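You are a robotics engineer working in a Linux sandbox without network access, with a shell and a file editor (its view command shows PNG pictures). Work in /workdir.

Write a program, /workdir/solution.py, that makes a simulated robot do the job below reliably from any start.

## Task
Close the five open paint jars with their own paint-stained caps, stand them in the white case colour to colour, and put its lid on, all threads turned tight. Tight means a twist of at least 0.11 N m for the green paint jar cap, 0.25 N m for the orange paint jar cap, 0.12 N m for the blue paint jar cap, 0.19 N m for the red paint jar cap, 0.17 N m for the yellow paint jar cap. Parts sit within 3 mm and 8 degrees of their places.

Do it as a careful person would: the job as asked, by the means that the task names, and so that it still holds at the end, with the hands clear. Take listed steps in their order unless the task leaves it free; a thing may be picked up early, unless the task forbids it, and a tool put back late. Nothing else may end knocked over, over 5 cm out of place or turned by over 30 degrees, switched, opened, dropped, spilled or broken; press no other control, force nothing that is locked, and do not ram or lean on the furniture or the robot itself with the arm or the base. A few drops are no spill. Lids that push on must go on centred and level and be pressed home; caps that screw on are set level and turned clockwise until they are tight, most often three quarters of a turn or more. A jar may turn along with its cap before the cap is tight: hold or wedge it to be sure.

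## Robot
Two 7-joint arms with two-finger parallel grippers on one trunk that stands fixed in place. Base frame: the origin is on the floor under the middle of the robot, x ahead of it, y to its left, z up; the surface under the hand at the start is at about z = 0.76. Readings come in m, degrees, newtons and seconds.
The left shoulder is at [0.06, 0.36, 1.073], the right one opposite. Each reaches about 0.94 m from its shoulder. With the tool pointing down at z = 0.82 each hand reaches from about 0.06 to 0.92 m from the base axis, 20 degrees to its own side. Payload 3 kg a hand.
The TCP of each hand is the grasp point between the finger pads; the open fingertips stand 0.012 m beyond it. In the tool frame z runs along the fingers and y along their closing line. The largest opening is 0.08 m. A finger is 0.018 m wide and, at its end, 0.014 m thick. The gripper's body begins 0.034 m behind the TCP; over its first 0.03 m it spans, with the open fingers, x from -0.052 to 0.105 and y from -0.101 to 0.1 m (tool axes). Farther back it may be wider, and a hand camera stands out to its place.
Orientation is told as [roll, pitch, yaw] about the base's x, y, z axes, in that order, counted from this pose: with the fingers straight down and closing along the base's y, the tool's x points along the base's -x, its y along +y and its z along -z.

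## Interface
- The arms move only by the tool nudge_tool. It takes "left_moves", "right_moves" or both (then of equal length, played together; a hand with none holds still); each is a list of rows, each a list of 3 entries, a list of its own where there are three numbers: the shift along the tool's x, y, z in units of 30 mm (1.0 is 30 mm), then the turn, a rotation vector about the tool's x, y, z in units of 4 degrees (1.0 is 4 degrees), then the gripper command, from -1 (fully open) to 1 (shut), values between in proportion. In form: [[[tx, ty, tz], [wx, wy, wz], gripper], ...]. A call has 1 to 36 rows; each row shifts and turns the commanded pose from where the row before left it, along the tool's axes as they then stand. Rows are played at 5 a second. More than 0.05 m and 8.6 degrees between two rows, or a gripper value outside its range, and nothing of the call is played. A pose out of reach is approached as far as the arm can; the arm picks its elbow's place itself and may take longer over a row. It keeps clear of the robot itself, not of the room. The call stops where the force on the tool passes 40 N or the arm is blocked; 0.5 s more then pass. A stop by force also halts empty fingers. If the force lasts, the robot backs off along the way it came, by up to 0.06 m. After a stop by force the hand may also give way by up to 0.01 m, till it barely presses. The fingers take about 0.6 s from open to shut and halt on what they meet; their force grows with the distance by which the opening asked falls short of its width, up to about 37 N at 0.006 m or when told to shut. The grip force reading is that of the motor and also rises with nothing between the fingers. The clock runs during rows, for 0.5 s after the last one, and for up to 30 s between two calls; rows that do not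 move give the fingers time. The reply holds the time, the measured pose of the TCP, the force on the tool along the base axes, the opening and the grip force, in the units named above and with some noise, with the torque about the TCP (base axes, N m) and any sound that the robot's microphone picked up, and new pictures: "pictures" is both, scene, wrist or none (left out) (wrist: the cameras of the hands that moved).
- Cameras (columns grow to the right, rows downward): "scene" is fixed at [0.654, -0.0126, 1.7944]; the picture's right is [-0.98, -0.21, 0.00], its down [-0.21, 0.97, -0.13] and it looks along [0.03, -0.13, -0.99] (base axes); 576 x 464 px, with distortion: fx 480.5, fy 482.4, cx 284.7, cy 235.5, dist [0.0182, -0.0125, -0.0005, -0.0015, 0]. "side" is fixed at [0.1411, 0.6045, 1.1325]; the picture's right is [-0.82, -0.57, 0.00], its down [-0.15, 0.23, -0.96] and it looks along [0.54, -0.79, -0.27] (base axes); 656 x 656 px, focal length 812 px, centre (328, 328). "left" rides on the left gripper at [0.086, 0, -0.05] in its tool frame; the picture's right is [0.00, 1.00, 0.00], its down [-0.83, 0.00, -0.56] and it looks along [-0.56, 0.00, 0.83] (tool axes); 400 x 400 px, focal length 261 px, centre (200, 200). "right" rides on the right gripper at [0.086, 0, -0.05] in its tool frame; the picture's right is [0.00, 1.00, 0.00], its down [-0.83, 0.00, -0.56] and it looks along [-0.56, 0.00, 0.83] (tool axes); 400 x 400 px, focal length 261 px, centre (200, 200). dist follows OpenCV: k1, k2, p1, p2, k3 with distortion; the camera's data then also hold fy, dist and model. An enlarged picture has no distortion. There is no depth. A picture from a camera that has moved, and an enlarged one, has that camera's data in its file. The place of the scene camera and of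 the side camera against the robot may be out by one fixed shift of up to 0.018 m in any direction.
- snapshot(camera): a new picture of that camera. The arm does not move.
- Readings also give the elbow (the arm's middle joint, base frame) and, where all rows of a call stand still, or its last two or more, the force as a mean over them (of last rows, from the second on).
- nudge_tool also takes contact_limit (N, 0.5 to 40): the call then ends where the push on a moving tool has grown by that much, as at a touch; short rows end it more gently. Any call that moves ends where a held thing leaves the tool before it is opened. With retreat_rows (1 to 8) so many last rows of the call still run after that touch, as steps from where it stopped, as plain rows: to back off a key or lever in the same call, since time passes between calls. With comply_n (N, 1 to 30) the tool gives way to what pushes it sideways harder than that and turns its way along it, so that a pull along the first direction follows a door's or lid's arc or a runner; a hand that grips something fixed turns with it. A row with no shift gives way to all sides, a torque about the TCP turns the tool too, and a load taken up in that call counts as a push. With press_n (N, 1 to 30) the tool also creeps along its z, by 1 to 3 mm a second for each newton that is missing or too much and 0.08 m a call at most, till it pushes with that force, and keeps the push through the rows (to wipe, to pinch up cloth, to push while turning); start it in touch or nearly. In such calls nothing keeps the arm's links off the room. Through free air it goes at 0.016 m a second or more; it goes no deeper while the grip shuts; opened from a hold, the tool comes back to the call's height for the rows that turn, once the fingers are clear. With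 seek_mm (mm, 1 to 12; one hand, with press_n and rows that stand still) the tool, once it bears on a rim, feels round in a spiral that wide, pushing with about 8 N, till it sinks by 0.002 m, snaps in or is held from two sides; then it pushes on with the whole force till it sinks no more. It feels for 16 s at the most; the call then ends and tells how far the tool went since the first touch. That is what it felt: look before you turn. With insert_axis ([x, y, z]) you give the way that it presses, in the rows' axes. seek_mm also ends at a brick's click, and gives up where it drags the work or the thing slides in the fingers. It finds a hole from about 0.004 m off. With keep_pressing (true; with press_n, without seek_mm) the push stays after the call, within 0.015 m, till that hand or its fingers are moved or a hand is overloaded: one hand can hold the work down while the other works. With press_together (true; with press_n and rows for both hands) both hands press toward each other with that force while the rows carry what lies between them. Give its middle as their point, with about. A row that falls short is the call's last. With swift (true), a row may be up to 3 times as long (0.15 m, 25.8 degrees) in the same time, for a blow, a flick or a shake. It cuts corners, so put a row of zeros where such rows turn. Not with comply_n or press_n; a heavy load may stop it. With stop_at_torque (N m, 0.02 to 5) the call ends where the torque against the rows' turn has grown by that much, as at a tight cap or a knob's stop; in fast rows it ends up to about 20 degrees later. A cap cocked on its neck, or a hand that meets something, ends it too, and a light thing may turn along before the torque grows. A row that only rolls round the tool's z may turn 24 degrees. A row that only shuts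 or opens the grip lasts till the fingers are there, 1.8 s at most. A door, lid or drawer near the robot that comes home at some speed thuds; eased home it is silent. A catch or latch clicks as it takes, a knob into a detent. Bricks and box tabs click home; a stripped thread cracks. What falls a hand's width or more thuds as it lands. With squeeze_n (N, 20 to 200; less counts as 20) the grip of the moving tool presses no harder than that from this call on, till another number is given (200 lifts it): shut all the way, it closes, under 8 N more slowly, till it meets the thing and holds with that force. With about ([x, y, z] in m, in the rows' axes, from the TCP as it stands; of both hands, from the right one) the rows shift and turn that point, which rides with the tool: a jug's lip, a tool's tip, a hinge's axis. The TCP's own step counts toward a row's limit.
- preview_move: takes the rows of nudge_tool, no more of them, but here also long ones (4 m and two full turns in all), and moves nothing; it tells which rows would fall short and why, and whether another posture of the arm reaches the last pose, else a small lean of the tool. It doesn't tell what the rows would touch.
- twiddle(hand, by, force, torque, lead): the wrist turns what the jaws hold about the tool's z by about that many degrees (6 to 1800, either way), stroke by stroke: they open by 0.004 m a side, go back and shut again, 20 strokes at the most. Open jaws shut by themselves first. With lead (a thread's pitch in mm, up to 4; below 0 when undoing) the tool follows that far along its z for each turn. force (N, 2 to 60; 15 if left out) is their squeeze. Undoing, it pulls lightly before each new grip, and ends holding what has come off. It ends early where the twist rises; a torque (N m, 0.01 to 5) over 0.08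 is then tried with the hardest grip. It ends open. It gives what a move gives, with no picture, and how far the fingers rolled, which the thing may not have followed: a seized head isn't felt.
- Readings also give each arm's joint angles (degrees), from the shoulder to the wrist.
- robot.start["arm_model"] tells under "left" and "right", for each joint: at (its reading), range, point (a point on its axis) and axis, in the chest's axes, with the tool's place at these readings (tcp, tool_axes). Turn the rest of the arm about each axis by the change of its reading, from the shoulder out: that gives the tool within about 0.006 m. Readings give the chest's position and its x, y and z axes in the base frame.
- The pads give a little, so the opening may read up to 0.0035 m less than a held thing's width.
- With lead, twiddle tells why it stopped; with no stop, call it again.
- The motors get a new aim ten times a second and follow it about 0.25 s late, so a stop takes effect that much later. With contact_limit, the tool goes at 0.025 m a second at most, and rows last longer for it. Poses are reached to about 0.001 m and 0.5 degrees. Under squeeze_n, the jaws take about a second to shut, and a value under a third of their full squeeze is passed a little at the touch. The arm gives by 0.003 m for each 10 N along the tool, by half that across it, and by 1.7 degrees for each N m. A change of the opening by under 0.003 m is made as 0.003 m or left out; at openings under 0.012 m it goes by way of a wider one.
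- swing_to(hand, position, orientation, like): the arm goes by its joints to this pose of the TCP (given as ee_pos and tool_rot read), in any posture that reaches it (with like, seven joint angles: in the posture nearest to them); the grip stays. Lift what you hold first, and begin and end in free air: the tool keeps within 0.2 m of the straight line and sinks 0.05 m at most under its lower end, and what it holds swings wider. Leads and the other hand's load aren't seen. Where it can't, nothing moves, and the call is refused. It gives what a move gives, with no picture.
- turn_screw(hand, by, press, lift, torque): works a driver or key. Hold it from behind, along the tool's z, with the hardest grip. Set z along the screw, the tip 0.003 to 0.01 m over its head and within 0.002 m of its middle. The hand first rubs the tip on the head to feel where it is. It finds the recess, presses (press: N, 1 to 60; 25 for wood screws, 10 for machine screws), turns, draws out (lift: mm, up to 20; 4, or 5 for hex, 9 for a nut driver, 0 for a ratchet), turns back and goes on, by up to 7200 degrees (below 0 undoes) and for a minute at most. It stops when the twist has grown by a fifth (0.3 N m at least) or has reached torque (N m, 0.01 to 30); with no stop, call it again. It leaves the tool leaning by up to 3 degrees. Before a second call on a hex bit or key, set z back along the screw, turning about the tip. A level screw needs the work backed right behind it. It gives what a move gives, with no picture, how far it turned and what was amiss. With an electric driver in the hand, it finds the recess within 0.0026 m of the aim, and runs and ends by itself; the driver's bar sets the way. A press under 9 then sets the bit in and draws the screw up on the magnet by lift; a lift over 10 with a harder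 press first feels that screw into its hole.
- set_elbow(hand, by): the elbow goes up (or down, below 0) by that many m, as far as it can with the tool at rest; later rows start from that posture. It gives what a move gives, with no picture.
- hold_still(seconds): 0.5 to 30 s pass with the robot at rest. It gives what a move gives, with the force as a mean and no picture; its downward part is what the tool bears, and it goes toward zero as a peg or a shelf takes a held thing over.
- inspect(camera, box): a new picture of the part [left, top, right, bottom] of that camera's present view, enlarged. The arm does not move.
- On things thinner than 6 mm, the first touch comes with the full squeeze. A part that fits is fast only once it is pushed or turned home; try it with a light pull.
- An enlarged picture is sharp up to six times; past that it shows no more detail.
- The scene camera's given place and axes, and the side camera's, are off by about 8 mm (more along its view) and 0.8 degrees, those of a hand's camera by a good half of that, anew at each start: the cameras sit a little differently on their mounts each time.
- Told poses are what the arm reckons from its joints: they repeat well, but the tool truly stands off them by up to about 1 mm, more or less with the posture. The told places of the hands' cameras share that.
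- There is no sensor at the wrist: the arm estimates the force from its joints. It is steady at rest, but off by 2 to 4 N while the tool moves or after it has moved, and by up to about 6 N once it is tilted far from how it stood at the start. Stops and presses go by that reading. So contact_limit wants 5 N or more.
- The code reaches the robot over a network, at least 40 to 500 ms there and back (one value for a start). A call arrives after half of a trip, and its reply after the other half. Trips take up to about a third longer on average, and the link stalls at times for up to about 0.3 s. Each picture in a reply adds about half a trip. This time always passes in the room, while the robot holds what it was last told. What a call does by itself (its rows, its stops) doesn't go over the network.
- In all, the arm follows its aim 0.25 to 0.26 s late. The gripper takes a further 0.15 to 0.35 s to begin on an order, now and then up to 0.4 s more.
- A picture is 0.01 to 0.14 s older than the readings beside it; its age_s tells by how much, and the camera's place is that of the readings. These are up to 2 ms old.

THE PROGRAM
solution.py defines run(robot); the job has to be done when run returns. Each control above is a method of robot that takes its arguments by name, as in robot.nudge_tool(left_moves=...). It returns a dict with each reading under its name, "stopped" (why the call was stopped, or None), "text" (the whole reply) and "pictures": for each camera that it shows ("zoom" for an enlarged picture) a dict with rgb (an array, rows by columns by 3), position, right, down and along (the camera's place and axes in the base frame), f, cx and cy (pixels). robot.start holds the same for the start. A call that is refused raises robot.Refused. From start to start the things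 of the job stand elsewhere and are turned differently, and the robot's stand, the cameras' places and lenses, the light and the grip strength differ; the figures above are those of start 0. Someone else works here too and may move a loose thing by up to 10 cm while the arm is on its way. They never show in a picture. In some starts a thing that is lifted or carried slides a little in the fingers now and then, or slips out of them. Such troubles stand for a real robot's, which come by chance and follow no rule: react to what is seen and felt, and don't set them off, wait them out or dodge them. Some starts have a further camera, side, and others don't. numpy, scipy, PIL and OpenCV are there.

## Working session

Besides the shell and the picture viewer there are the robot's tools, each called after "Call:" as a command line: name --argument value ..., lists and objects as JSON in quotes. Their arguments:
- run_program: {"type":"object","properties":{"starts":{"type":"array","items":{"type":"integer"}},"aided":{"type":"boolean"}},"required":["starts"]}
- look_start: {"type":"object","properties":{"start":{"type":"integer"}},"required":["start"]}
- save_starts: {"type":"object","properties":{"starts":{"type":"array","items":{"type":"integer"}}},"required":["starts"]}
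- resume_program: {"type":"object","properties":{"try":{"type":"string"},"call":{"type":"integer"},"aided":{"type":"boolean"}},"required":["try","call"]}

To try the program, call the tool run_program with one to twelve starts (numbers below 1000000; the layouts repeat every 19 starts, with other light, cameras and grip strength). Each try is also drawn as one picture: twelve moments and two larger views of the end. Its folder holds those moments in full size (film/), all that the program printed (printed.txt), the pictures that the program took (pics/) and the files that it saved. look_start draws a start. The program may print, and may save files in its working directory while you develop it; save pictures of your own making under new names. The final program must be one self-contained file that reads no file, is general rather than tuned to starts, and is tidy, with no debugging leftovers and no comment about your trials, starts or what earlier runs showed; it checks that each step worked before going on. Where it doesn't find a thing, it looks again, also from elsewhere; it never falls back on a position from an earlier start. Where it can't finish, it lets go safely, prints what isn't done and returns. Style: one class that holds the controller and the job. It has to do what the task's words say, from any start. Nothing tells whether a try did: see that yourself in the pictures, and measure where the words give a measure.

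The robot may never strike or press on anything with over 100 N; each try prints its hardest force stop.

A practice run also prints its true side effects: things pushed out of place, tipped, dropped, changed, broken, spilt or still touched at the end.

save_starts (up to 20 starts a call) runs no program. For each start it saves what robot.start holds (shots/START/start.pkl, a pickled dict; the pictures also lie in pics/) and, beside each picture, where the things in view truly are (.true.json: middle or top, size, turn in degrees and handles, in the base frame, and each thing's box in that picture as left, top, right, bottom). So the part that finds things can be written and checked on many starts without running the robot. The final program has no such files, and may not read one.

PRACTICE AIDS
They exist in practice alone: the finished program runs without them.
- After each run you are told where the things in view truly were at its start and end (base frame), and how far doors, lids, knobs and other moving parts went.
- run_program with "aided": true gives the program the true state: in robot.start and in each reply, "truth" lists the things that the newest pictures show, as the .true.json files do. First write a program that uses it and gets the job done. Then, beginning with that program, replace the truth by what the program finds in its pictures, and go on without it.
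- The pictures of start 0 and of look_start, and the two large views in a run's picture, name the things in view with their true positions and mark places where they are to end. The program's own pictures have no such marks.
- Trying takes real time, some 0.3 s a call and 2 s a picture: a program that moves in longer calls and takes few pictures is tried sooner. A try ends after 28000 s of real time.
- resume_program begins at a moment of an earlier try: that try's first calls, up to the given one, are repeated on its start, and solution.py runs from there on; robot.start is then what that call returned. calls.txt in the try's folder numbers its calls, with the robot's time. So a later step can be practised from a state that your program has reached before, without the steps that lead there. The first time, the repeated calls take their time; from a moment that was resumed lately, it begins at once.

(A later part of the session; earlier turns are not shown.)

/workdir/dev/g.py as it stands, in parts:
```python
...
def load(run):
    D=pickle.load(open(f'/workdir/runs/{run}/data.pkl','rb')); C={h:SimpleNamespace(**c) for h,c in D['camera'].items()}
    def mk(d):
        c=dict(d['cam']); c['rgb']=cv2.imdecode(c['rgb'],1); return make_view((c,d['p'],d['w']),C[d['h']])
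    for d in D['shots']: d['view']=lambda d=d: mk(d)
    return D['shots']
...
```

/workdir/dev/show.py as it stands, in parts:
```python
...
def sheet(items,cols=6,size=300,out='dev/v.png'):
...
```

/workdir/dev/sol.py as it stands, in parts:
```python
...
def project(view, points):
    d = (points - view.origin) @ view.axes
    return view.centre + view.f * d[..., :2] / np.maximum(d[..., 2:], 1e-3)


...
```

```bash
cd /workdir/dev && sed -n 1,420p job.py
```

```text
# ---------------------------------------------------------------- the robot and its job

class PaintJob:
    """Drives both arms through the job. A step that goes wrong raises RuntimeError."""

    def __init__(self, robot):
        self.robot = robot
        self.now = robot.start
        self.grip = {hand: -1.0 for hand in SIDE}
        self.camera = {hand: SimpleNamespace(place=LENS, axes=LENS_AXES, white=np.ones(3), support=0) for hand in SIDE}
        self.put_back = {}  # for each hand, the pose in which its load may be set down
        self.hang = 0.0  # how far the foot of the last load is below the tool
        self.overviews = []
        self.jars, self.caps, self.wells = {}, {}, {}
        self.case = self.lid = None
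        self.handled = []  # the things that a mishap in the present step may have shifted
        self.grips_tried = []
        self.tries = {}  # for each colour, how many more mishaps its jar and cap are allowed
        self.tight = set()
        self.lid_on = False
        self.chest = np.array(robot.start["chest position"])
        self.arms = robot.start["arm_model"]

    # ------------------------------------------------------------ kinematics

    def forward(self, hand, joints):
        """The tool's place and axes, and each joint's point and axis, at these joint angles."""
        arm = self.arms[hand]
        axes = np.array(arm["axis"]) / np.linalg.norm(arm["axis"], axis=1, keepdims=True)
        turns = Rotation.from_rotvec(axes * np.radians(np.subtract(joints, arm["at"]))[:, None]).as_matrix()
        R, shift, points, directions = np.eye(3), self.chest, [], []
        for point, axis, joint_turn in zip(np.array(arm["point"]), axes, turns):
            points.append(R @ point + shift)
            directions.append(R @ axis)
            shift, R = shift + R @ (point - joint_turn @ point), R @ joint_turn
        return R @ arm["tcp"] + shift, R @ np.transpose(arm["tool_axes"]), np.array(points), np.array(directions)

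    def solve(self, hand, p, R, joints):
        """Joint angles near the given ones that reach the pose, or None."""
        low, high = np.transpose(self.arms[hand]["range"])
        for _ in range(60):
            place, axes, points, directions = self.forward(hand, joints)
            error = np.r_[p - place, 0.3 * Rotation.from_matrix(R @ axes.T).as_rotvec()]
            if np.linalg.norm(error) < 3e-4:
                return np.array(joints, float)
            jacobian = np.r_[np.cross(directions, place - points).T, 0.3 * directions.T]
            change = np.degrees(jacobian.T @ np.linalg.solve(jacobian @ jacobian.T + 1e-4 * np.eye(6), error))
            joints = np.clip(joints + change * min(1, 15 / np.abs(change).max()), low + 5, high - 5)
        return None

    def shoulder(self, hand):
        return self.chest + [0.06, 0.36 * SIDE[hand], 0]

    def bearing(self, hand, p):
        offset = p - self.shoulder(hand)
        return np.degrees(np.arctan2(offset[1], offset[0]))

    def posture(self, hand, p, yaw, tilt=0):
        """Joint angles, elbow up, for a hand that points down; None if it is out of reach."""
        R = down(yaw, tilt)
        wrist = p - 0.207 * R[:, 2] - self.shoulder(hand)
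        outward = wrist - R[:, 2] * (wrist @ R[:, 2])
        roll = SIDE[hand] * (yaw - self.bearing(hand, p))
        if np.linalg.norm(wrist - 0.088 * outward / np.linalg.norm(outward)) > 0.712 or not -200 < roll < 110:
            return None
        return self.solve(hand, p, R, np.array([-SIDE[hand] * self.bearing(hand, p), 25, 0, 115, 0, 40, roll]))

    def pose(self, hand):
        return np.array(self.now[hand + "_ee_pos"]), turn("xyz", self.now[hand + "_tool_rot"]) @ TOOL_DOWN

    def angles(self, hand):
        """Yaw, counted with the wrist's whole turns, and tilt of a hand that points down."""
        R = self.pose(hand)[1]
        *joints, roll = self.now[hand + "_joint angles"]
        unrolled = self.forward(hand, joints + [0])[1]
        rough = np.degrees(np.arctan2(-unrolled[0, 1], unrolled[1, 1])) + SIDE[hand] * roll
        return rough + wrap(np.degrees(np.arctan2(-R[0, 1], R[1, 1])) - rough), np.degrees(np.arctan2(R[2, 0], -R[2, 2]))

    # ------------------------------------------------------------ motion

    def nudge(self, hand, rows, **options):
        """Play rows of shift (m) and turn (degrees) in tool axes; tells why they were stopped."""
        for first in range(0, len(rows), 36):
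            moves = [[np.divide(shift, 0.03).tolist(), np.divide(rotation, 4).tolist(), self.grip[hand]]
                     for shift, rotation in rows[first:first + 36]]
            self.now = self.robot.nudge_tool(**{hand + "_moves": moves}, **options)
            if self.now["stopped"]:
                return self.now["stopped"]
        return None

    def follow(self, hand, poses, **options):
        poses = [self.pose(hand)] + poses
        return self.nudge(hand, [((b - a) @ A, turn_between(A, B)) for (a, A), (b, B) in zip(poses, poses[1:])], **options)

    def line(self, hand, p, R, step):
        start, axes = self.pose(hand)
        rotation = turn_between(axes, axes if R is None else R)
        count = int(max(np.linalg.norm(p - start) / step, np.linalg.norm(rotation) / 7)) + 1
        return [(start + (p - start) * t, axes @ Rotation.from_rotvec(rotation * t, degrees=True).as_matrix())
                for t in np.arange(1, count + 1) / count]

    def arrive(self, hand, poses):
        """Follow poses through free air, and make sure that the hand ends at the last one."""
        p, R = poses[-1]
        for tolerance in (0.0012, 0.005):
            stopped = self.follow(hand, poses)
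            if stopped:
                raise RuntimeError(f"the {hand} hand was stopped: {stopped}")
            place, axes = self.pose(hand)
            if max(np.linalg.norm(place - p), 0.0015 * np.linalg.norm(turn_between(axes, R))) < tolerance:
                return
            poses = self.line(hand, p, R, 0.03)
        raise RuntimeError(f"the {hand} hand did not reach its place")

    def move(self, hand, p, R=None):
        self.arrive(hand, self.line(hand, p, R, 0.03))

    def travel(self, hand, p, yaw, tilt=0, height=CRUISE):
        """Go up to the given height, across while turning, and down."""
        here, goal = np.r_[self.pose(hand)[0], self.angles(hand)], np.r_[p, yaw, tilt]
        if distance(here, goal) < 0.025 and np.abs(goal - here)[3:].max() < 5:
            height = 0
        poses = []
        for corner in (np.r_[here[:2], max(here[2], height), here[3:]], np.r_[goal[:2], max(goal[2], height), goal[3:]], goal):
            count = int(np.ceil(max(np.linalg.norm((corner - here)[:3]) / 0.035, np.linalg.norm((corner - here)[3:]) / 7.3)))
            poses += [(state[:3], down(*state[3:])) for state in np.linspace(here, corner, count + 1)[1:]]
            here = corner
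        self.arrive(hand, poses or [(p, down(yaw, tilt))])

    def try_swing(self, hand, p, R, joints):
        """Go to a pose by the joints, in the posture nearest to these; tells whether the arm found a way."""
        try:
            self.now = self.robot.swing_to(hand=hand, position=p.tolist(), orientation=told_angles(R), like=joints.tolist())
        except self.robot.Refused:
            return False
        if self.now["stopped"]:
            raise RuntimeError(f"the {hand} hand was stopped: {self.now['stopped']}")
        return True

    def swing(self, hand, p, R, like):
        """Change to another posture; where the arm finds no way at once, in shorter legs."""
        goal = self.solve(hand, p, R, np.array(like, float))
        goal = np.array(like, float) if goal is None else goal
        for legs in (1, 2, 4):
            start, joints = self.pose(hand)[0], np.array(self.now[hand + "_joint angles"])
            for t in np.arange(1, legs) / legs:
                between = joints + t * (goal - joints)
                self.try_swing(hand, start + t * (p - start) + 0.03 * UP, self.forward(hand, between)[1], between)
            if self.try_swing(hand, p, R, goal):
                return
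        raise RuntimeError(f"the {hand} arm finds no way to its next posture")

    def swing_upright(self, hand, p, yaw):
        self.swing(hand, p, down(yaw), self.posture(hand, p, yaw))

    def park(self, hand):
        p, yaw = np.array([0.42, 0.36 * SIDE[hand], TABLE + 0.22]), 0 if hand == "left" else 70
        if self.pose(hand)[1][2, 2] > -0.6:
            self.swing_upright(hand, p, yaw)
        elif distance(self.pose(hand)[0], p) > 0.05:
            self.travel(hand, p, yaw, height=CRUISE + 0.02)

    def feel(self, hand, p, R=None):
        """Go slowly toward a place until the tool touches something; tells how far short it stopped."""
        self.follow(hand, self.line(hand, p, R, 0.0028), contact_limit=6)
        return np.linalg.norm(self.pose(hand)[0] - p)

    def lower(self, hand, p, R, tolerance=0.003, stretch=1):
        """Lower a load that should come to rest with the tool at p; tells whether it did.

        If it bears on a rim, places round p are tried, `stretch` times as far along the tool's x as across."""
        rings = [(0.0011, angle) for angle in (0, 180, 120, 300, 60, 240)] + [(0.002, angle) for angle in range(30, 360, 60)]
        for aside, angle in [(0, 0)] + rings:
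            place = p + aside * R @ (turn("z", angle)[:, 0] * [stretch, 1, 1])
            if aside:
                self.move(hand, at(place, self.pose(hand)[0][2] + 0.004), R)
            self.feel(hand, place - 0.007 * UP, R)
            height = self.pose(hand)[0][2] - p[2]
            if height < tolerance:
                return height > -0.005
        return False

    def width(self, hand):
        return self.now[hand + "_gripper_width"]

    def jaws(self, hand, width, **options):
        self.grip[hand] = float(np.clip(1 - width / 0.04, -1, 1))
        self.nudge(hand, [([0, 0, 0], [0, 0, 0])], **options)

    def clasp(self, hand, size, squeeze):
        """Shut the jaws on a thing of that size."""
        self.jaws(hand, 0, squeeze_n=squeeze)
        if not -0.005 < self.width(hand) - size < 0.001:
            self.jaws(hand, size + 0.012)
            raise RuntimeError(f"the {hand} hand did not get hold of its part")

    def holds(self, hand):
        return self.grip[hand] > 0.9 and self.width(hand) > 0.008

    def release(self, hand, rise=0.06):
        """Open a little and draw straight up."""
        self.jaws(hand, self.width(hand) + 0.014)
        self.move(hand, self.pose(hand)[0] + rise * UP)

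    # ------------------------------------------------------------ looking

    def shoot(self, hand, point=None, half=None):
        """A picture of a hand's camera: the whole view, or enlarged to `half` m round a point."""
        p, R = self.pose(hand)
        if point is None:
            return self.robot.snapshot(camera=hand)["pictures"][hand], p, self.width(hand)
        whole = self.robot.start["pictures"][hand]
        d = ((point - p) @ R - self.camera[hand].place) @ self.camera[hand].axes
        size = np.array(whole["rgb"].shape[1::-1])
        reach = np.clip(whole["f"] * half / d[2], size.min() / 12, size.min() / 2 - 1)
        middle = np.clip([whole["cx"], whole["cy"]] + whole["f"] * d[:2] / d[2], reach, size - reach)
        return self.robot.inspect(camera=hand, box=np.r_[middle - reach, middle + reach].tolist())["pictures"]["zoom"], p, self.width(hand)

    def look(self, hand, point=None, half=None):
        return make_view(self.shoot(hand, point, half), self.camera[hand])

    def aim(self, hand, point, span, attitudes, slack=0.0):
        """Point the camera at a place from `span` m away, with the first yaw and tilt that can be reached.

        To reach it, the hand may stay up to `slack` m nearer to its shoulder."""
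        inward = -turn("z", self.bearing(hand, point))[:, 0]
        for (yaw, tilt), short in itertools.product(attitudes, np.arange(0, slack + 0.01, 0.02)):
            p = point + short * inward - down(yaw, tilt) @ (span * LENS_AXES[:, 2] + LENS)
            if self.posture(hand, p, yaw, tilt) is not None:
                self.travel(hand, p, yaw, tilt, CRUISE + 0.02)
                return True
        return False

    def overlook(self, hand, spot, yaw):
        """Bring a hand's camera high above a spot, with the other arm out of the way."""
        self.park(OTHER[hand])
        if self.grip[hand] > -1:
            self.jaws(hand, 0.08)
        return self.aim(hand, spot, 0.37, [(yaw, 25), (yaw, 12), (yaw, 0), (0, 0)])

    @staticmethod
    def spots(hand, shift):
        """Middles of the squares that cover a hand's share of the table."""
        squares = [(0.8, 0.22), (0.52, 0.22)] if hand == "left" else [(0.52, -0.34), (0.8, -0.34), (0.8, -0.06), (0.52, -0.06)]
        return [np.array([x + shift, y + shift, TABLE]) for x, y in squares]

    def known(self, *but):
        things = [*self.jars.values(), *self.caps.values(), self.case, self.lid]
        return [thing for thing in things if thing is not None and not any(thing is other for other in but)]

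    def is_new(self, seen, sought=None):
        """Whether a sighting is none of the other things that are known, nor hidden by one."""
        height = model(seen).height
        points = np.array([seen.p] + [in_line(seen.eye, seen.p + height * UP, z) for z in np.linspace(height, 0.046, 6)])
        return all(gap(points, other).min() > 0.003 for other in self.known(sought))

    def scan(self, hand, spot, things, sought=None):
        """New jars and caps round a spot: whatever looks like one of these things is enlarged and told apart."""
        tiles = [self.look(hand, spot + [x, y, 0.015], 0.1) for x in (-0.07, 0.07) for y in (-0.07, 0.07)]
        hints = [seen for tile in tiles for thing in things for seen in sightings(tile, thing, 8, 0.4) if self.is_new(seen, sought)]
        tops, found = [], []
        for hint in sorted(hints, key=lambda hint: -hint.support):
            top = in_line(hint.eye, hint.p + model(hint).height * UP, 0.025)
            if all(distance(top, other) > 0.012 for other in tops):
                tops.append(top)
                found += identify(self.look(hand, top, 0.04), top)
        return [seen for seen in found if self.is_new(seen, sought)]

    def take_stock(self, found):
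        """Settle which of the sightings are the parts of the job; tells whether all are among them."""
        def new(kind):
            return [seen for seen in found if seen.kind == kind and self.is_new(seen)]

        self.jars, self.caps, self.case, self.lid = {}, {}, None, None
        self.case = max(new("case"), key=lambda seen: seen.support, default=None)
        self.jars = sort_by_colour(new("open jar"))
        self.caps = sort_by_colour(new("cap, mouth up"))
        self.lid = max(new("lid"), key=lambda seen: seen.support, default=None)
        return len(self.known()) == 2 * len(HUE) + 2 and min(self.case.support, self.lid.support) > SURE

    def survey(self):
        """Gauge the cameras and find all parts; while some are missing, look again from other places."""
        pictures = {hand: [self.robot.start["pictures"][hand]] for hand in SIDE}
        things = [make_thing("open jar")] + [make_thing("cap, mouth up", size) for size in SIZES]
        found = []
        for shift, yaw in ((0, 0), (0.06, 30), (-0.07, -30)):
            for hand in ("left", "right"):
                shots = [self.shoot(hand) for spot in self.spots(hand, shift) if self.overlook(hand, spot, yaw)]
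                pictures[hand] += [shot[0] for shot in shots]
                self.camera[hand] = max(self.camera[hand], calibrate(pictures[hand]), key=lambda camera: camera.support)
                for view in (make_view(shot, self.camera[hand]) for shot in shots):
                    self.overviews.append(view)
                    found += sightings(view, make_thing("case", filled={}), 1) + sightings(view, make_thing("lid"), 3)
            for hand in ("right", "left"):
                for spot in self.spots(hand, shift)[::-1]:
                    self.take_stock(found)
                    if self.overlook(hand, spot, yaw):
                        found += self.scan(hand, spot, things)
                if self.take_stock(found) and min(camera.support for camera in self.camera.values()) > 0.6:
                    return

    def search(self, thing, kinds):
        """Find a thing anew, as one of these kinds: round its last place first, then twice all over the table."""
        nearest = "left" if thing.p[1] > 0.12 else "right"
        places = [(nearest, at(thing.p, TABLE), yaw) for yaw in (0, -60 * SIDE[nearest])]
        for shift, yaw in ((-0.05, 0), (0.05, 40)):
            places += sorted(((hand, spot, -yaw * SIDE[hand]) for hand in SIDE for spot in self.spots(hand, shift)),
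                             key=lambda place: distance(place[1], thing.p))
        found = []
        for hand, spot, yaw in places:
            if not self.overlook(hand, spot, yaw):
                continue
            if thing.colour is None:
                found += [seen for seen in sightings(self.look(hand), thing, 3, 0.45) if self.is_new(seen, thing)]
            else:
                found += [seen for seen in self.scan(hand, spot, [altered(thing, kind=kind) for kind in kinds], thing)
                          if seen.kind in kinds and could_be(seen, thing.colour)]
            if any(seen.colour or seen.support > SURE for seen in found):
                break
        if not found:
            self.tries[thing.colour] = 0
            self.caps.pop(thing.colour, None)
            raise RuntimeError(f"the {thing.colour or 'paint'} {thing.kind} is not to be seen")
        seen = max(found, key=lambda seen: seen.support)
        thing.kind, thing.p, thing.R = seen.kind, seen.p, same_way(seen.R, thing.R)
        for hand in SIDE:
            self.park(hand)

    def measure(self, hand, thing):
        """Measure a round thing from close by; tells whether it shows near its known place."""
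        view = self.look(hand, thing.p + model(thing).height / 2 * UP, 0.042)
        found = [seen for seen in sightings(view, thing, 4) if could_be(seen, thing.colour) and distance(seen.p, thing.p) < 0.018]
        if found:
            thing.p = found[0].p
        return bool(found)

    def hover(self, hand, thing, offset, yaw, tilt=0, height=CRUISE):
        """Bring the tool to an offset from a round thing and measure the thing: from there, or else from straight above."""
        for _ in range(3):
            aimed = thing.p
            self.travel(hand, aimed + offset, yaw, tilt, height)
            if not self.measure(hand, thing):
                if not (self.aim(hand, thing.p, 0.21, [(yaw, 34), (yaw, 20)]) and self.measure(hand, thing)):
                    raise RuntimeError(f"the {thing.colour} {thing.kind} is not where it was")
                self.travel(hand, thing.p + offset, yaw, tilt, height)
            if distance(aimed, thing.p) < 0.006:
                return
        raise RuntimeError(f"the {thing.colour} {thing.kind} does not stay in its place")

    def measure_aloft(self, hand, thing, top, R, spread, frame):
        """Place of the top and axes of a cap or closed jar in the air, starting from a guess."""
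        shape = model(thing)
        view = self.look(hand, top - R[:, 2] * shape.height / 2, 0.03 + shape.height / 3)
        lift = np.r_[0, 0, shape.height - CAP_HEIGHT / 2, 0, 0, 0]
        p, R, support = fit([view], lambda eye: shape.outline(eye + lift[:3]) - lift,
                            top - R[:, 2] * CAP_HEIGHT / 2, R, spread, frame=frame)
        if support < 0.5:
            raise RuntimeError(f"the {thing.colour} {thing.kind} is not in the fingers as it should be")
        return p + R[:, 2] * CAP_HEIGHT / 2, R

    def check_load(self, hand, thing):
        """The foot of the held cap or closed jar, as an offset from the tool; it has to hang straight."""
        p, R = self.pose(hand)
        if not self.holds(hand):
            raise RuntimeError(f"the {thing.colour} {thing.kind} has left the fingers")
        height = model(thing).height
        expected = p + (height - self.hang) * UP
        top, axes = self.measure_aloft(hand, thing, expected, np.eye(3), [0.003, 0.001, 0.003, 1.5, 7, 0], R)
        if axes[2, 2] < np.cos(np.radians(4.5)) or np.linalg.norm(top - expected) > 0.005:
            raise RuntimeError(f"the {thing.colour} {thing.kind} has slid in the fingers")
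        if abs(top[2] - expected[2]) < 0.002:  # the height of the grip is known better than the distance is seen
            top = in_line(p + R @ self.camera[hand].place, top, (top[2] + 2 * expected[2]) / 3 - TABLE)
        return top - height * UP - p

    def measure_box(self, hand, thing, yaw):
        """Measure the case or its lid across and along its length; the hand ends above it with that yaw."""
        self.aim(hand, thing.p + 0.02 * UP, 0.22, [(yaw + 90, 15), (yaw - 90, 15), (yaw + 90, 0), (yaw - 90, 0)])
        across = self.look(hand)
        found = [seen for seen in sightings(across, thing, 3) if distance(seen.p, thing.p) < 0.02]
        if not found:
            raise RuntimeError(f"the {thing.kind} is not where it was")
        yaw += wrap(heading(found[0].R) - yaw, 180)
        R = same_way(found[0].R, thing.R)
        halves = [self.look(hand, found[0].p + side * 0.06 * R[:, 0] + 0.03 * UP, 0.065) for side in (-1, 1)]
        p, R, _ = fit(halves, model(thing).close_up, found[0].p, R, [0.006, 0.002, 0, 0, 0, 1], 0.0005, R)
        self.travel(hand, at(p, TABLE + 0.14), yaw)
        seen, thing.R, support = fit([self.look(hand)], model(thing).outline, p, R, [0.002, 0.002, 0, 0, 0, 0.7], 0.0007, R)
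        if support < 0.3:
            raise RuntimeError(f"the {thing.kind} is not where it was")
        thing.p = p + R[:, 1] * (R[:, 1] @ (seen - p))
        return yaw + wrap(heading(thing.R) - yaw, 180)

    # ------------------------------------------------------------ planning

    def free_spot(self, wish, points, *but):
        """The place near the wished one where these points round it have the most room on the table."""
        grid = table_grid([0.45, -0.05], 0.4, 0.005)
        room = bare_table(self.overviews, grid)
        for thing in self.known(*but):
            room = np.minimum(room, gap(grid, thing))
        room = np.min([np.roll(room, (-round(y / 0.005), -round(x / 0.005)), (0, 1)) for x, y in points], 0)
        offset = np.abs(grid[..., :2] - wish)
        score = np.minimum(room, 0.06) - 0.1 * np.linalg.norm(offset, axis=2) - (offset > [0.07, 0.1]).any(2)
        return grid[np.unravel_index(score.argmax(), score.shape)]

    def station(self, *but):
        """A free place on the table between the shoulders, and the place near it where the hands meet."""
        spot = self.free_spot([0.4, -0.03], [(0, 0), (0, 0.06), (0, 0.11)], *but)
        return spot, np.array([max(spot[0], 0.39), spot[1], TABLE + 0.155])

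    def study(self, caps):
        """Measure some caps that lie together from several sides; returns a field of what stands round them."""
        middle, views, zooms = np.mean([cap.p for cap in caps], 0), [], []
        self.park("left")
        self.jaws("right", 0.08)
        for attitudes in ([(-60, 5), (-35, 0)], [(10, 10), (0, 0)], [(90, 0), (110, 15), (130, 20)], [(170, 10), (170, 30)]):
            if self.aim("right", middle, 0.26, attitudes, 0.08):
                views.append(self.look("right"))
```

```bash
cd /workdir/dev && sed -n 420,800p job.py
```

```text
                views.append(self.look("right"))
                zooms.append(self.look("right", middle, 0.075))
        if not views:
            raise RuntimeError("the caps that are left are out of reach")
        for cap in caps:
            p, _, support = fit(zooms, model(cap).outline, cap.p, np.eye(3), [0.003, 0.003, 0, 0, 0, 0], 0.0007)
            if support < 0.4:
                self.handled = [cap]
                raise RuntimeError(f"the {cap.colour} cap is not where it was")
            cap.p = p
        return obstacle_field(self.overviews + views, middle, self.known())

    @staticmethod
    def cap_grip(tilt, yaw):
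        """Where the tool stands from the foot of a cap to take it with the fingertips just off the table."""
        angle = np.radians(tilt)
        forward = down(yaw)[:, 0]
        return (0.0025 + 0.012 * np.cos(angle) + 0.009 * np.sin(angle)) * UP - 0.004 * np.sin(angle) * forward

    def cap_grips(self, cap, field):
        """Ways to take a cap: yaw, tilt, the room to fixed things and the room to each of the other caps."""
        hand_points = np.vstack([finger_points(2 * CAP_RADIUS[cap.colour] + 0.006), body_points()])
        body = hand_points[:, 2] < -0.033
        grips = []
        for yaw, tilt in itertools.product(range(-90, 221, 10), range(0, 41 if cap.kind == "cap, mouth up" else 1, 5)):
            p = cap.p + self.cap_grip(tilt, yaw)
            if self.posture("right", p, yaw, tilt) is not None:
                points = p + hand_points @ down(yaw, tilt).T
                tried = sum(colour == cap.colour and abs(yaw - a) < 15 and abs(tilt - b) < 8 for colour, a, b in self.grips_tried)
                room = min(field(points).min(), points[body, 2].min() - TABLE - 0.008,
                           0.012 - 2e-5 * abs(tilt - 15) - 2e-6 * abs(yaw - 90),
                           *[2 * gap(points, thing).min() for thing in self.known(*self.caps.values())])
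                rooms = {other.colour: 2 * gap(points, other).min() for other in self.caps.values() if other is not cap}
                grips.append((yaw, tilt, 0.003 * tried, room, rooms))
        return grips

    def plan_cap(self, colours):
        """The cap to take next, with the yaw and tilt for it, so that the tightest grip of all has the most room."""
        caps = [cap for cap in self.caps.values() if distance(cap.p, self.caps[colours[0]].p) < 0.12]
        field = self.study(caps)
        grips = {cap.colour: self.cap_grips(cap, field) for cap in caps if cap.colour in colours}
        plans = []
        for order in itertools.permutations(colour for colour in grips if grips[colour]):
            best = [max((min([room] + [rooms[other] for other in rooms if other not in order[:i]]) - doubt, yaw, tilt)
                        for yaw, tilt, doubt, room, rooms in grips[colour]) for i, colour in enumerate(order)]
            if best:
                plans.append((sorted(room for room, _, _ in best), order[0], *best[0][1:]))
        if not plans:
            raise RuntimeError("the caps that are left are out of reach")
        self.grips_tried.append(max(plans)[1:])
        return self.grips_tried[-1]

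    def plan_grip(self, thing, height, wish=90):
        """The hand and the yaw with which an upright round thing is best taken at that height."""
        fingers, p = finger_points(0.046), thing.p + height * UP
        for hand in ("right", "left"):
            options = [(min(0.012, *[gap(p + fingers @ down(yaw).T, other).min() for other in self.known(thing)])
                        - 1e-5 * abs(yaw + SIDE[hand] * wish), yaw)
                       for yaw in range(-180, 181, 10) if self.posture(hand, p, yaw) is not None]
            if options:
                return hand, max(options)[1]
        raise RuntimeError(f"the {thing.colour} {thing.kind} is out of reach")

    # ------------------------------------------------------------ steps of the job

    def take(self, hand, thing, offset, yaw, tilt=0, opening=0.014, squeeze=HARD):
        """Take a round thing from above, with the tool at an offset from its foot."""
        size = 2 * model(thing).radius
        self.jaws(hand, size + opening)
        self.hover(hand, thing, offset + 0.04 * UP, yaw, tilt)
        p = thing.p + offset
        self.move(hand, p + 0.025 * UP, down(yaw, tilt))
        if self.feel(hand, p, down(yaw, tilt)) > 0.003:
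            raise RuntimeError(f"the fingers met something beside the {thing.colour} {thing.kind}")
        self.put_back[hand] = (p, yaw, tilt)
        self.clasp(hand, size, squeeze)
        self.hang = self.pose(hand)[0][2] - TABLE

    def set_down(self, hand, p, yaw, tilt=0):
        """Carry a load low over the other parts to a free place, stand it there and let go."""
        self.travel(hand, p + 0.02 * UP, yaw, tilt, p[2] + 0.06 if p[0] < 0.7 else CRUISE)
        self.feel(hand, p - 0.006 * UP, down(yaw, tilt))
        held = self.holds(hand)
        self.release(hand, 0.04)
        if not held:
            raise RuntimeError(f"the {hand} hand has lost its part")

    def make_room(self, jar):
        """Stand a jar elsewhere if the right hand can't reach it or has no room to turn round it."""
        p = jar.p + 0.044 * UP
        circle = p + arc(CAP_RADIUS[jar.colour] + 0.014, -0.012)[:, :3]
        if (self.posture("right", p + 0.06 * UP, self.bearing("right", p) + 180) is not None
                and all(gap(circle, other).min() > 0 for other in self.known(jar))):
            return
        height = 0.022 if jar.kind == "open jar" else 0.04
        hand, yaw = self.plan_grip(jar, height)
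        self.park(OTHER[hand])
        spot = self.free_spot([0.42, -0.22], [(0, 0)])
        self.take(hand, jar, height * UP, yaw)
        jar.p = spot
        self.put_back[hand] = (spot + height * UP, -90 * SIDE[hand], 0)
        self.set_down(hand, *self.put_back[hand])
        self.park(hand)

    def turn_over(self, cap, yaw, tilt):
        """Pass a cap that lies mouth up from the right hand to the left, which lays it mouth down."""
        size, (station, meeting) = 2 * CAP_RADIUS[cap.colour], self.station(cap)
        offset = self.cap_grip(tilt, yaw)
        self.take("right", cap, offset, yaw, tilt, 0.007, GENTLE)
        top = -offset @ down(yaw, tilt)
        self.travel("right", meeting + [0.05, -0.12, 0.015], 90, min(tilt, 20))
        cap.p = station
        self.put_back["right"] = (station + self.cap_grip(tilt, 90), 90, tilt)

        offering, taking = turn("x", 90) @ down(90, tilt), turn("x", -90) @ TOOL_DOWN
        self.swing("right", meeting - offering @ top + 0.03 * UP, offering, [20, 5, 10, 158, 112, 60, -160])
        self.move("right", meeting - offering @ top, offering)
        self.jaws("left", size + 0.014)
        self.swing("left", meeting + [0, 0.075, 0.05], taking, [8, 17, 25, 152, 121, 78, -83])
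        self.move("left", meeting + [0, 0.034, 0], taking)
        if not self.holds("right"):
            raise RuntimeError(f"the {cap.colour} cap has left the fingers")
        axes = turn("x", -90)
        top, seen = self.measure_aloft("left", altered(cap, kind="cap"), meeting, axes, [0.002, 0.003, 0.004, 6, 0, 1.5], np.eye(3))
        taking = seen @ axes.T @ taking
        self.move("left", top + 0.02 * seen[:, 2], taking)
        if self.feel("left", top + 0.002 * seen[:, 2], taking) > 0.003:
            raise RuntimeError(f"the left hand met something beside the {cap.colour} cap")
        self.clasp("left", size, GENTLE)
        self.jaws("right", size + 0.014)
        self.put_back["left"] = (station + (CAP_HEIGHT + 0.002) * UP, 0, 0)
        self.move("right", self.pose("right")[0] + [0, -0.07, 0])
        self.park("right")
        self.swing_upright("left", station + 0.14 * UP, 0)
        self.set_down("left", *self.put_back["left"])
        cap.kind = "cap"
        self.park("left")

    def screw_on(self, jar, cap, yaw):
        """Set the cap on its jar, or take it where it sits there, and turn it most of the way home."""
        start = self.bearing("right", jar.p) + 180
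        if cap is None:
            self.take("right", jar, (CLOSED_HEIGHT + 0.002) * UP, start)
        else:
            self.take("right", cap, self.cap_grip(0, 0) - 0.001 * UP, yaw)
            self.hover("right", jar, 0.085 * UP, start, height=TABLE + 0.085)
            p = jar.p + (CLOSED_HEIGHT - CAP_HEIGHT + THREAD_PITCH) * UP - self.check_load("right", cap)
            self.move("right", p + 0.02 * UP, down(start))
            if not self.lower("right", p, down(start)):
                raise RuntimeError(f"the {jar.colour} cap did not go onto its jar")
            jar.kind = "closed jar"
            del self.caps[jar.colour]
        self.nudge("right", [([0, 0, 0], [0, 0, 12])] * 23, press_n=15)
        p, (yaw, _) = self.pose("right")[0], self.angles("right")
        jar.p, self.hang = at(p, TABLE), p[2] - TABLE
        self.put_back["right"] = (p, yaw, 0)

    def tighten(self, jar):
        """Hold the jar in the left hand and turn its cap until the twist, felt as the give of the left wrist, stays high."""
        home, size = self.put_back["right"][0], 2 * CAP_RADIUS[jar.colour]
        self.put_back["right"] = (home, 70, 0)
        self.travel("right", self.station()[1], 140, height=TABLE + 0.11)
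        waist = self.pose("right")[0] + self.check_load("right", jar) + 0.012 * UP
        holding = turn("xy", [-90, -90]) @ TOOL_DOWN
        self.jaws("left", 0.05)
        self.swing("left", waist + [0, 0.12, 0.07], holding, [9, 24, 24, 150, 120, 78, -178])
        self.move("left", waist + [0, 0.03, 0], holding)
        if self.feel("left", waist + [0, 0.001, 0], holding) > 0.003:
            raise RuntimeError(f"the left hand met something beside the {jar.colour} jar")
        self.clasp("left", 0.03, HARD)
        rest = self.pose("left")[1]

        twists = []
        while len(twists) < 20 and jar.colour not in self.tight:
            if self.angles("right")[0] < 45:
                self.jaws("right", size + 0.008)
                self.nudge("right", [([0, 0, 0], [0, 0, -20])] * 5)
                self.clasp("right", size, HARD)
            self.nudge("right", [([0, 0, THREAD_PITCH / 72], [0, 0, 5])] * 5)
            twists.append(-(rest @ turn_between(rest, self.pose("left")[1]))[2] / WRIST_GIVE)
            wanted = max(0.3, 1.3 * TWIST[jar.colour]) if len(twists) < 14 else TWIST[jar.colour]
            if len(twists) > 4 and sum(twist > wanted for twist in twists[-3:]) >= 2:
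                self.tight.add(jar.colour)

        self.jaws("left", 0.05)
        self.move("left", waist + [0, 0.08, 0], holding)
        self.move("left", waist + [0, 0.16, 0.07], holding)
        self.park("left")
        self.set_down("right", *self.put_back["right"])
        if jar.colour not in self.tight:
            raise RuntimeError(f"the {jar.colour} cap did not come tight")

    def close_jar(self, colours):
        """Close the jar of one of these colours: one that has its cap on already, or the one whose cap lies best."""
        started = [colour for colour in colours if colour not in self.caps]
        colour, yaw, tilt = (started[0], 0, 0) if started else self.plan_cap(colours)
        jar, cap = self.jars[colour], self.caps.get(colour)
        self.handled = [jar]
        self.make_room(jar)
        if cap is not None and cap.kind == "cap, mouth up":
            self.handled = [cap]
            self.turn_over(cap, yaw, tilt)
            yaw = self.plan_grip(cap, CAP_HEIGHT, 150)[1]
        self.handled = [jar] if cap is None else [jar, cap]
        self.screw_on(jar, cap, yaw)
        self.tighten(jar)

    def read_case(self):
        """Measure the case; see by the rings which colour goes into which well, and which jars stand in theirs."""
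        case = self.case
        self.park("left")
        self.jaws("right", 0.08)
        yaw = heading(case.R) % 180
        self.aim("right", case.p + 0.018 * UP, 0.22, [(yaw - 90, 20), (yaw + 90, 20), (yaw, 20)], 0.06)
        view = self.look("right", case.p + 0.018 * UP, 0.12)
        found = [seen for seen in sightings(view, case, 2, 0.45) if distance(seen.p, case.p) < 0.015]
        if not found:
            raise RuntimeError("the case is not where it was")
        case.p, case.R = found[0].p, same_way(found[0].R, case.R)
        if not self.wells:
            wells = [make_thing("well", p=case.p + x * case.R[:, 0], x=x, support=1) for x in WELLS]
            wells = sort_by_colour([altered(well, paint=paint_seen(view, well)) for well in wells])
            if len(wells) < len(WELLS):
                raise RuntimeError("the colours of the wells are not clear")
            self.wells = {colour: well.x for colour, well in wells.items()}
        for colour in self.tight & set(self.jars):
            cap = case.p + self.wells[colour] * case.R[:, 0] + (WELL_FLOOR + CLOSED_HEIGHT - CAP_HEIGHT) * UP
            if any(distance(seen.p, cap) < 0.003 for seen in match(view, [make_thing("cap", colour, cap)], 0.4)):
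                case.filled[self.wells[colour]] = colour
                del self.jars[colour]

    def stow(self, jar):
        """Stand a closed jar in the well of its colour."""
        case = self.case
        self.handled = [jar]
        if self.plan_grip(jar, 0.04)[0] != "right":
            self.make_room(jar)
        self.take("right", jar, 0.04 * UP, self.plan_grip(jar, 0.04)[1])
        self.handled = [case, jar]
        well, yaw = make_thing("well", jar.colour, case.p + self.wells[jar.colour] * case.R[:, 0]), heading(case.R) % 180
        self.hover("right", well, 0.105 * UP, yaw, height=TABLE + 0.105)
        p = well.p + WELL_FLOOR * UP - self.check_load("right", jar)
        self.move("right", p + 0.03 * UP, down(yaw))
        if not self.lower("right", p, down(yaw), 0.004):
            raise RuntimeError(f"the {jar.colour} jar did not go into its well")
        self.release("right", 0.05)
        jar.p = well.p
        self.read_case()
        if jar.colour in self.jars:
            raise RuntimeError(f"the {jar.colour} jar does not stand in its well")

    def put_lid_on(self):
        case, lid = self.handled = self.case, self.lid
        grip = 0.037 * UP
        hand = "left" if all(self.posture("left", thing.p + 0.1 * UP, -90) is not None for thing in (case, lid)) else "right"
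        self.park(OTHER[hand])
        self.jaws(hand, 0.08)
        middle = -90 * SIDE[hand]
        case_yaw = self.measure_box(hand, case, middle + wrap(heading(case.R) - middle, 180))
        middle = (middle + case_yaw) / 2
        yaw = self.measure_box(hand, lid, middle + wrap(heading(lid.R) - middle, 180))
        self.move(hand, lid.p + grip + 0.03 * UP, down(yaw))
        if self.feel(hand, lid.p + grip, down(yaw)) > 0.003:
            raise RuntimeError("the fingers met something beside the lid")
        self.put_back[hand] = (lid.p + grip, yaw, 0)
        self.clasp(hand, 0.054, GENTLE)
        p = case.p + grip + LID_SEAT * UP
        self.travel(hand, p + 0.055 * UP, case_yaw, height=p[2] + 0.065)
        if not (self.holds(hand) and self.lower(hand, p, down(case_yaw), stretch=2.5)):
            raise RuntimeError("the lid did not go onto the case")
        self.nudge(hand, [([0, 0, 0], [0, 0, 0])] * 10, press_n=14)
        self.release(hand, 0.08)
        lid.p, lid.R = case.p, case.R
        self.check_lid(hand, case_yaw)

    def check_lid(self, hand, yaw):
        """Make sure that the lid sits level on the case, and over its middle."""
        case = self.case
        self.jaws(hand, 0.08)
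        self.aim(hand, case.p + 0.02 * UP, 0.22, [(yaw + 90, 15), (yaw - 90, 15), (yaw + 90, 0), (yaw - 90, 0)])
        seat = case.p + LID_SEAT * UP
        halves = [self.look(hand, seat + side * 0.06 * case.R[:, 0] + 0.03 * UP, 0.065) for side in (-1, 1)]
        p, R, support = fit(halves, model(self.lid).close_up, seat, case.R, [0.003, 0.003, 0.003, 0, 2, 1.5], 0.0005, case.R)
        if support < 0.3 or distance(p, seat) > 0.006 or p[2] > seat[2] + 0.005 or abs(R[2, 0]) > 0.04:
            raise RuntimeError("the lid does not sit on the case")
        self.lid_on = True

    # ------------------------------------------------------------ the whole job

    def clear_hands(self):
        """Stand what the hands hold on the table, and draw both arms back."""
        if all(map(self.holds, SIDE)):
            self.jaws("left", 0.05)
        for hand in sorted(SIDE, key=self.holds):
            p, R = self.pose(hand)
            level = R[2, 2] > -0.6
            if self.holds(hand):
                place, yaw, tilt = self.put_back[hand]
                if level:
                    self.swing_upright(hand, at(p, CRUISE + 0.02), -45 * SIDE[hand])
                self.set_down(hand, place, yaw, tilt)
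            elif level:
                self.jaws(hand, 0.05)
                self.move(hand, p + [0, 0.08 * SIDE[hand], 0])
                self.move(hand, p + [0, 0.14 * SIDE[hand], 0.07])
            self.park(hand)

    def try_step(self, step, *args):
        """Do a step, and tell whether it worked."""
        try:
            step(*args)
            return True
        except (RuntimeError, self.robot.Refused) as mishap:
            print(f"{self.now['time']:.0f} s: {mishap}")
            return False

    def attempt(self, step, *args):
        """Do a step; after a mishap, clear the hands and find the things that it handled anew."""
        if self.try_step(step, *args):
            return True
        any(self.try_step(self.clear_hands) for _ in range(3))
        for thing in self.handled:
            self.try_step(self.refind, thing)
        return False

    def refind(self, thing):
        colour = thing.colour
        if thing is self.caps.get(colour):
            self.search(thing, ["cap, mouth up", "cap"])
        elif thing is self.jars.get(colour):
            self.search(thing, ["closed jar"] if colour in self.tight else ["open jar", "closed jar"])
            if thing.kind == "closed jar":
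                self.caps.pop(colour, None)
            elif colour not in self.caps:
                self.caps[colour] = make_thing("cap", colour, thing.p)
                self.refind(self.caps[colour])
        elif thing is self.case:
            self.search(thing, ["case"])
            if self.jars:
                self.read_case()
        elif thing is self.lid:
            self.search(thing, ["lid"])

    def close_jars(self):
        self.tries = {colour: 8 for colour in self.jars if colour in self.caps}
        while colours := [colour for colour, left in self.tries.items() if left > 0 and colour not in self.tight]:
            self.handled = []
            if not self.attempt(self.close_jar, colours):
                self.tries[next((thing.colour for thing in self.handled if thing.colour in colours), colours[0])] -= 1

    def stow_jars(self):
        """Fill the case from one end, so that no jar hides the next well from the hand's camera."""
        self.handled = [self.case]
        if any(self.attempt(self.read_case) for _ in range(3)):
            toward_camera = np.sign(down(heading(self.case.R) % 180)[:, 0] @ self.case.R[:, 0])
            for colour in sorted(self.tight, key=lambda colour: toward_camera * self.wells[colour]):
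                while colour in self.jars and self.tries[colour] > 0:
                    self.tries[colour] -= not self.attempt(self.stow, self.jars[colour])

    def run(self):
        any(self.attempt(self.survey) for _ in range(2))
        self.close_jars()
        if self.case is not None:
            self.stow_jars()
        stowed = list(self.case.filled.values()) if self.case else []
        if len(stowed) == len(HUE) and self.lid is not None:
            any(self.attempt(self.put_lid_on) for _ in range(4))
        any(self.try_step(self.clear_hands) for _ in range(3))
        undone = ([f"the {colour} jar is not closed tight" for colour in HUE if colour not in self.tight]
                  + [f"the {colour} jar is not in the case" for colour in HUE if colour not in stowed]
                  + ["the lid is not on"] * (not self.lid_on))
        print("Not done: " + "; ".join(undone) + "." if undone else "Done: the jars are closed tight, in the case and under the lid.")


def run(robot):
    PaintJob(robot).run()
```

```bash
cd /workdir/dev && cat dbg.py drop.py g.py mk.sh ed.py; ls /workdir /workdir/* | head -80
```

```text
# ---- debug tail
import re, pickle, time, traceback, sys, inspect as _insp
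_log = open('log.txt', 'w'); _shots = []; _T = {}; _job = [None]
np.set_printoptions(precision=4, suppress=True, linewidth=200)
def L(*a): print('%6.1f' % _job[0].now['time'], *a, file=_log, flush=True)
def _where(n=4): return '<'.join(f.function for f in _insp.stack(0)[2:] if f.function not in ('w', '<lambda>', '<genexpr>', '<listcomp>', 'attempt', 'try_step', '_run_code', '_run_module_as_main', 'run', '<module>', 'look', 'nudge', 'follow', 'arrive'))[:70]
class _Spy:
    def __init__(s, r): s.r = r; s.start = r.start; s.Refused = r.Refused; s.n = 0
    def __getattr__(s, name):
        def w(**kw):
            s.n += 1
            try: o = getattr(s.r, name)(**kw)
            except s.Refused as e: L('REFUSED', name, _where(), e); raise
            for x in o.get('truth') or []: _T[x['name']] = x
            if o.get('stopped') and 'changed by as much' not in o['stopped']: L('STOP', s.n, _where(), o['stopped'])
            m = re.search(r'[^\n]*(crack|thud|click|sound|heard|clatter)[^\n]*', o.get('text', ''), re.I)
            if m: L('SOUND', s.n, _where(), m.group(0)); print('SOUND', o.get('time'), m.group(0)[:80])
            return o
        return w
_fit = fit
def fit(views, outline, p, R, spread, grain=0.0004, frame=np.eye(3)):
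    r = _fit(views, outline, p, R, spread, grain, frame)
    w = _insp.stack(0)[1].function
    if w != 'match': L('  fit', w, 'moved', ((r[0] - p) @ frame * 1000).round(1), 'turn', (Rotation.from_matrix(r[1] @ R.T).as_rotvec(degrees=True) @ frame).round(1), 'sup %.2f' % r[2])
    return r
def _name(t): return f"{t.colour or ''} {t.kind} {t.p[:2].round(4)}"
class Dbg(PaintJob):
    def shoot(s, hand, point=None, half=None):
        shot = super().shoot(hand, point, half); c = dict(shot[0]); c['rgb'] = cv2.imencode('.png', c['rgb'])[1]
        _shots.append(dict(tag=_where(), h=hand, cam=c, p=shot[1], w=shot[2], t=s.now['time'], n=s.robot.n, T={k: v for k, v in _T.items() if 'paint' in k})); return shot
    def survey(s):
        t = time.process_time(); super().survey(); L('survey cpu %.0f' % (time.process_time() - t))
        for x in s.known(): L('  found', _name(x), round(heading(x.R)), '%.2f' % x.support, x.paint and np.round(x.paint, 2))
    def measure(s, hand, thing):
        p = thing.p; r = super().measure(hand, thing); L('  measure', _name(thing), ((thing.p - p) * 1000).round(1), '' if r else 'UNSEEN'); return r
    def scan(s, hand, spot, things, sought=None):
        n = s.robot.n; r = super().scan(hand, spot, things, sought)
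        L('  scan', hand, spot[:2], 'zooms', s.robot.n - n - 4, [(x.kind[:8], x.p[:2].round(3).tolist(), round(x.support, 2), x.paint and round(x.paint[0])) for x in r])
        return r
    def cap_grips(s, cap, field):
        r = super().cap_grips(cap, field); s.dbg_grips = {**getattr(s, 'dbg_grips', {}), cap.colour: r}; return r
    def feel(s, hand, p, R=None):
        r = super().feel(hand, p, R); L('  feel', _where()[:22], hand, 'short %.1f' % (r * 1000), s.pose(hand)[0], bool(s.now['stopped'])); return r
    def clasp(s, hand, size, squeeze):
        try: super().clasp(hand, size, squeeze)
        finally: L('  clasp', hand, size, s.width(hand), s.now[hand + '_grip_force'])
    def nudge(s, hand, rows, **o):
        r = super().nudge(hand, rows, **o)
        if _insp.stack(0)[1].function == 'tighten': R = s.pose('left')[1]; L('  twist yawR %.0f left %.2f' % (s.angles('right')[0], np.degrees(np.arctan2(R[1, 1], R[0, 1]))), s.now['right_wrist_force'])
        return r
    def plan_cap(s, colours):
        r = super().plan_cap(colours); g = [g for g in s.dbg_grips[r[0]] if g[:2] == r[1:]][0]
        L('plan', r, 'fixed %.1f caps %.1f' % (g[3] * 1000, 1000 * min([0.02, *g[4].values()])), [(c, k.kind[-2:], k.p[:2].round(3).tolist()) for c, k in s.caps.items()]); return r
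    def check_load(s, hand, thing):
        r = super().check_load(hand, thing); L('  load', ((r + s.hang * UP) @ s.pose(hand)[1] * 1000).round(1)); return r
    def try_step(s, step, *args):
        def w():
            try: step(*args)
            except Exception as e: L('MISHAP', s.robot.n, e, [f.name for f in traceback.extract_tb(e.__traceback__) if f.name != 'w']); raise
        return super().try_step(w)
for _n in ('turn_over', 'screw_on', 'tighten', 'stow', 'put_lid_on', 'search', 'make_room', 'read_case'):
    def _mk(n):
        def w(s, *a, **k):
            L(n.upper(), 'call', s.robot.n, *[_name(x) if isinstance(x, SimpleNamespace) else x for x in a]); return getattr(PaintJob, n)(s, *a, **k)
        return w
    setattr(Dbg, _n, _mk(_n))
def run(robot):
    j = _job[0] = Dbg(_Spy(robot))
    try: j.run()
    finally: pickle.dump(dict(shots=_shots, camera={h: vars(c) for h, c in j.camera.items()}), open('data.pkl', 'wb'))

# ---- practice harness: lets go of parts in mid-carry
_count = {}
def _slip(s, hand):
    L('HARNESS slip', hand, s.pose(hand)[0])
    for g in (-0.3, 1.0):
        s.now = s.robot.nudge_tool(**{hand + '_moves': [[[0, 0, 0], [0, 0, 0], g]]})
def _travel(s, hand, p, yaw, tilt=0, height=CRUISE):
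    fs = [f.function for f in _insp.stack(0)[1:5] if f.function != 'w']
    key = next((k for k in ('turn_over', 'screw_on', 'tighten', 'stow', 'put_lid_on') if k in fs[:2]), None)
    if key and s.holds(hand):
        key += hand[0]
        _count[key] = _count.get(key, 0) + 1
        if (key, _count[key]) in _plan(s):
            a = s.pose(hand)[0]
            PaintJob.travel(s, hand, at(a + (p - a) * 0.6, max(height, a[2])), s.angles(hand)[0], s.angles(hand)[1], height)
            _slip(s, hand)
    PaintJob.travel(s, hand, p, yaw, tilt, height)
def _plan(s):
    k = int(abs(s.robot.start['right_ee_pos'][0]) * 1e4) % 2
    return [[('turn_overr', 1), ('turn_overl', 2), ('screw_onr', 3), ('stowr', 3), ('put_lid_onl', 1)],
            [('turn_overr', 2), ('screw_onr', 1), ('tightenr', 5), ('put_lid_onl', 1)]][k]
Dbg.travel = _travel
import sys,pickle,time,warnings; sys.path.insert(0,'/workdir/dev'); warnings.filterwarnings('ignore')
from sol import *
from show import sheet
np.set_printoptions(precision=2,suppress=True,linewidth=170)
def load(run):
    D=pickle.load(open(f'/workdir/runs/{run}/data.pkl','rb')); C={h:SimpleNamespace(**c) for h,c in D['camera'].items()}
    def mk(d):
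        c=dict(d['cam']); c['rgb']=cv2.imdecode(c['rgb'],1); return make_view((c,d['p'],d['w']),C[d['h']])
    for d in D['shots']: d['view']=lambda d=d: mk(d)
    return D['shots']
def draw(view,thing,col=(0,255,0),im=None):
    im=view.rgb.copy() if im is None else im
    sh=model(thing).outline((view.origin-thing.p)@thing.R); uv=project(view,thing.p+sh[:,:3]@thing.R.T)
    for u in uv: cv2.circle(im,(int(u[0]*8),int(u[1]*8)),5,col,-1,cv2.LINE_AA,3)
    return im
def old(n):
    D=pickle.load(open(f'/workdir/runs/012_start{n}/data.pkl','rb'))
    for d in D: d['cam']['rgb']=cv2.imdecode(d['cam']['rgb'],1)
    C={h:calibrate([d['cam'] for d in D if d['tag'][:2]=='S'+h[0]]) for h in SIDE}
    D=[d for d in D if d['h']!='scene']
    for d in D: d['view']=lambda d=d: make_view((d['cam'],d['p'],d['w']),C[d['h']])
    return D
cd /workdir; cat dev/top.py dev/job.py > dev/sol.py; if [ "$1" = final ]; then cp dev/sol.py solution.py; else cat dev/sol.py dev/dbg.py $1 > solution.py; fi; python -m py_compile solution.py && wc -l solution.py
class Ed:
    def __init__(s,f): s.f='/workdir/dev/'+f; s.s=open(s.f).read()
    def rep(s,a,b,n=1):
        assert s.s.count(a)==n or (n==0 and a in s.s),(s.s.count(a),a)
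        s.s=s.s.replace(a,b)
    def cut(s,a,b,new):
        i=s.s.index(a); j=s.s.index(b,i); s.s=s.s[:i]+new+s.s[j:]
    def save(s): open(s.f,'w').write(s.s)
/workdir/solution.py

/workdir:
__pycache__
dev
pics
runs
shots
solution.py
start0

/workdir/__pycache__:
solution.cpython-313.pyc

/workdir/dev:
a1.py
ba.pkl
ba1.py
ba2.py
base.py
c1.py
crops.py
dbg.py
drop.py
e1.py
e2.py
e3.py
e4.py
e5.py
e6.py
e7.py
e8.py
e9.py
ed.py
f1.py
g.py
g1.py
h.py
job.py
k1.py
k2.py
lid.pkl
lying.pkl
m_scene_0.png
m_scene_1.png
m_scene_2.png
mk.sh
mont.py
mt.py
ortho.py
sheet.py
show.py
sol.py
summ.py
t1.py
t2.py
t3.py
t4.py
t5.py
t6.py
t7.py
t8.py
t9.py
top.py
tri.py
u1.py
u10.py
u11.py
u12.py
u13.py
u14.py
u15.py
u16.py
u17.py
u18.py
u19.py
u2.py
u20.py
u3.py
u4.py
```

```bash
cd /workdir/dev && cat show.py && cat > l1.py <<'E'
from g import *
L=pickle.load(open('lying.pkl','rb'))
ims=[]
for run,(j,c,vs) in L.items():
    print(run,j,c,len(vs),sum(i for _,i in vs))
    n=0
    for v,inside in vs:
        if not inside: continue
        u=project(v,np.r_[j,0.775]).astype(int)
        if min(u)<45 or max(u)>355: continue
        im=v.rgb[u[1]-45:u[1]+45,u[0]-45:u[0]+45]
        ims.append((im,run[-6:])); n+=1
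        if n==4: break
sheet(ims,4,300,'v.png')
E
python l1.py; ls /workdir/runs | tail -30
```

```text
import pickle,sys,cv2,numpy as np
def load(run):
    D=pickle.load(open(f'runs/{run}/data.pkl','rb'))
    for d in D: d['cam']['rgb']=cv2.imdecode(d['cam']['rgb'],1)
    return D
def sheet(items,cols=6,size=300,out='dev/v.png'):
    ims=[]
    for im,label in items:
        k=size/max(im.shape[:2]); im=cv2.resize(im[:,:,::-1],None,fx=k,fy=k,interpolation=cv2.INTER_AREA); c=np.zeros((size,size,3),np.uint8); c[:im.shape[0],:im.shape[1]]=im[:size,:size]
        for i,t in enumerate(str(label).split('\n')): cv2.putText(c,t,(3,14+15*i),0,0.45,(0,0,0),3); cv2.putText(c,t,(3,14+15*i),0,0.45,(0,255,255),1)
        ims.append(c)
    while len(ims)%cols: ims.append(ims[0]*0)
    cv2.imwrite(out,np.vstack([np.hstack(ims[i:i+cols]) for i in range(0,len(ims),cols)]))
024_start1002 [0.571, 0.05] [0.555, 0.051] 58 7
024_start4005 [0.579, -0.085] [0.592, -0.076] 57 5
024_start7008 [0.607, 0.013] [0.623, 0.007] 56 4
023_start77 [0.523, -0.07] [0.519, -0.054] 32 3
022_start62
022_start63
022_start64
022_start65
022_start67
022_start68
022_start70
022_start71
022_start72
022_start73
022_start74
022_start75
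023_start77
023_start79
023_start81
023_start82
023_start83
023_start86
024_start10011
024_start1002
024_start101
024_start11012
024_start2003
024_start3004
024_start4005
024_start5006
024_start6007
024_start7008
024_start8009
024_start9010
```

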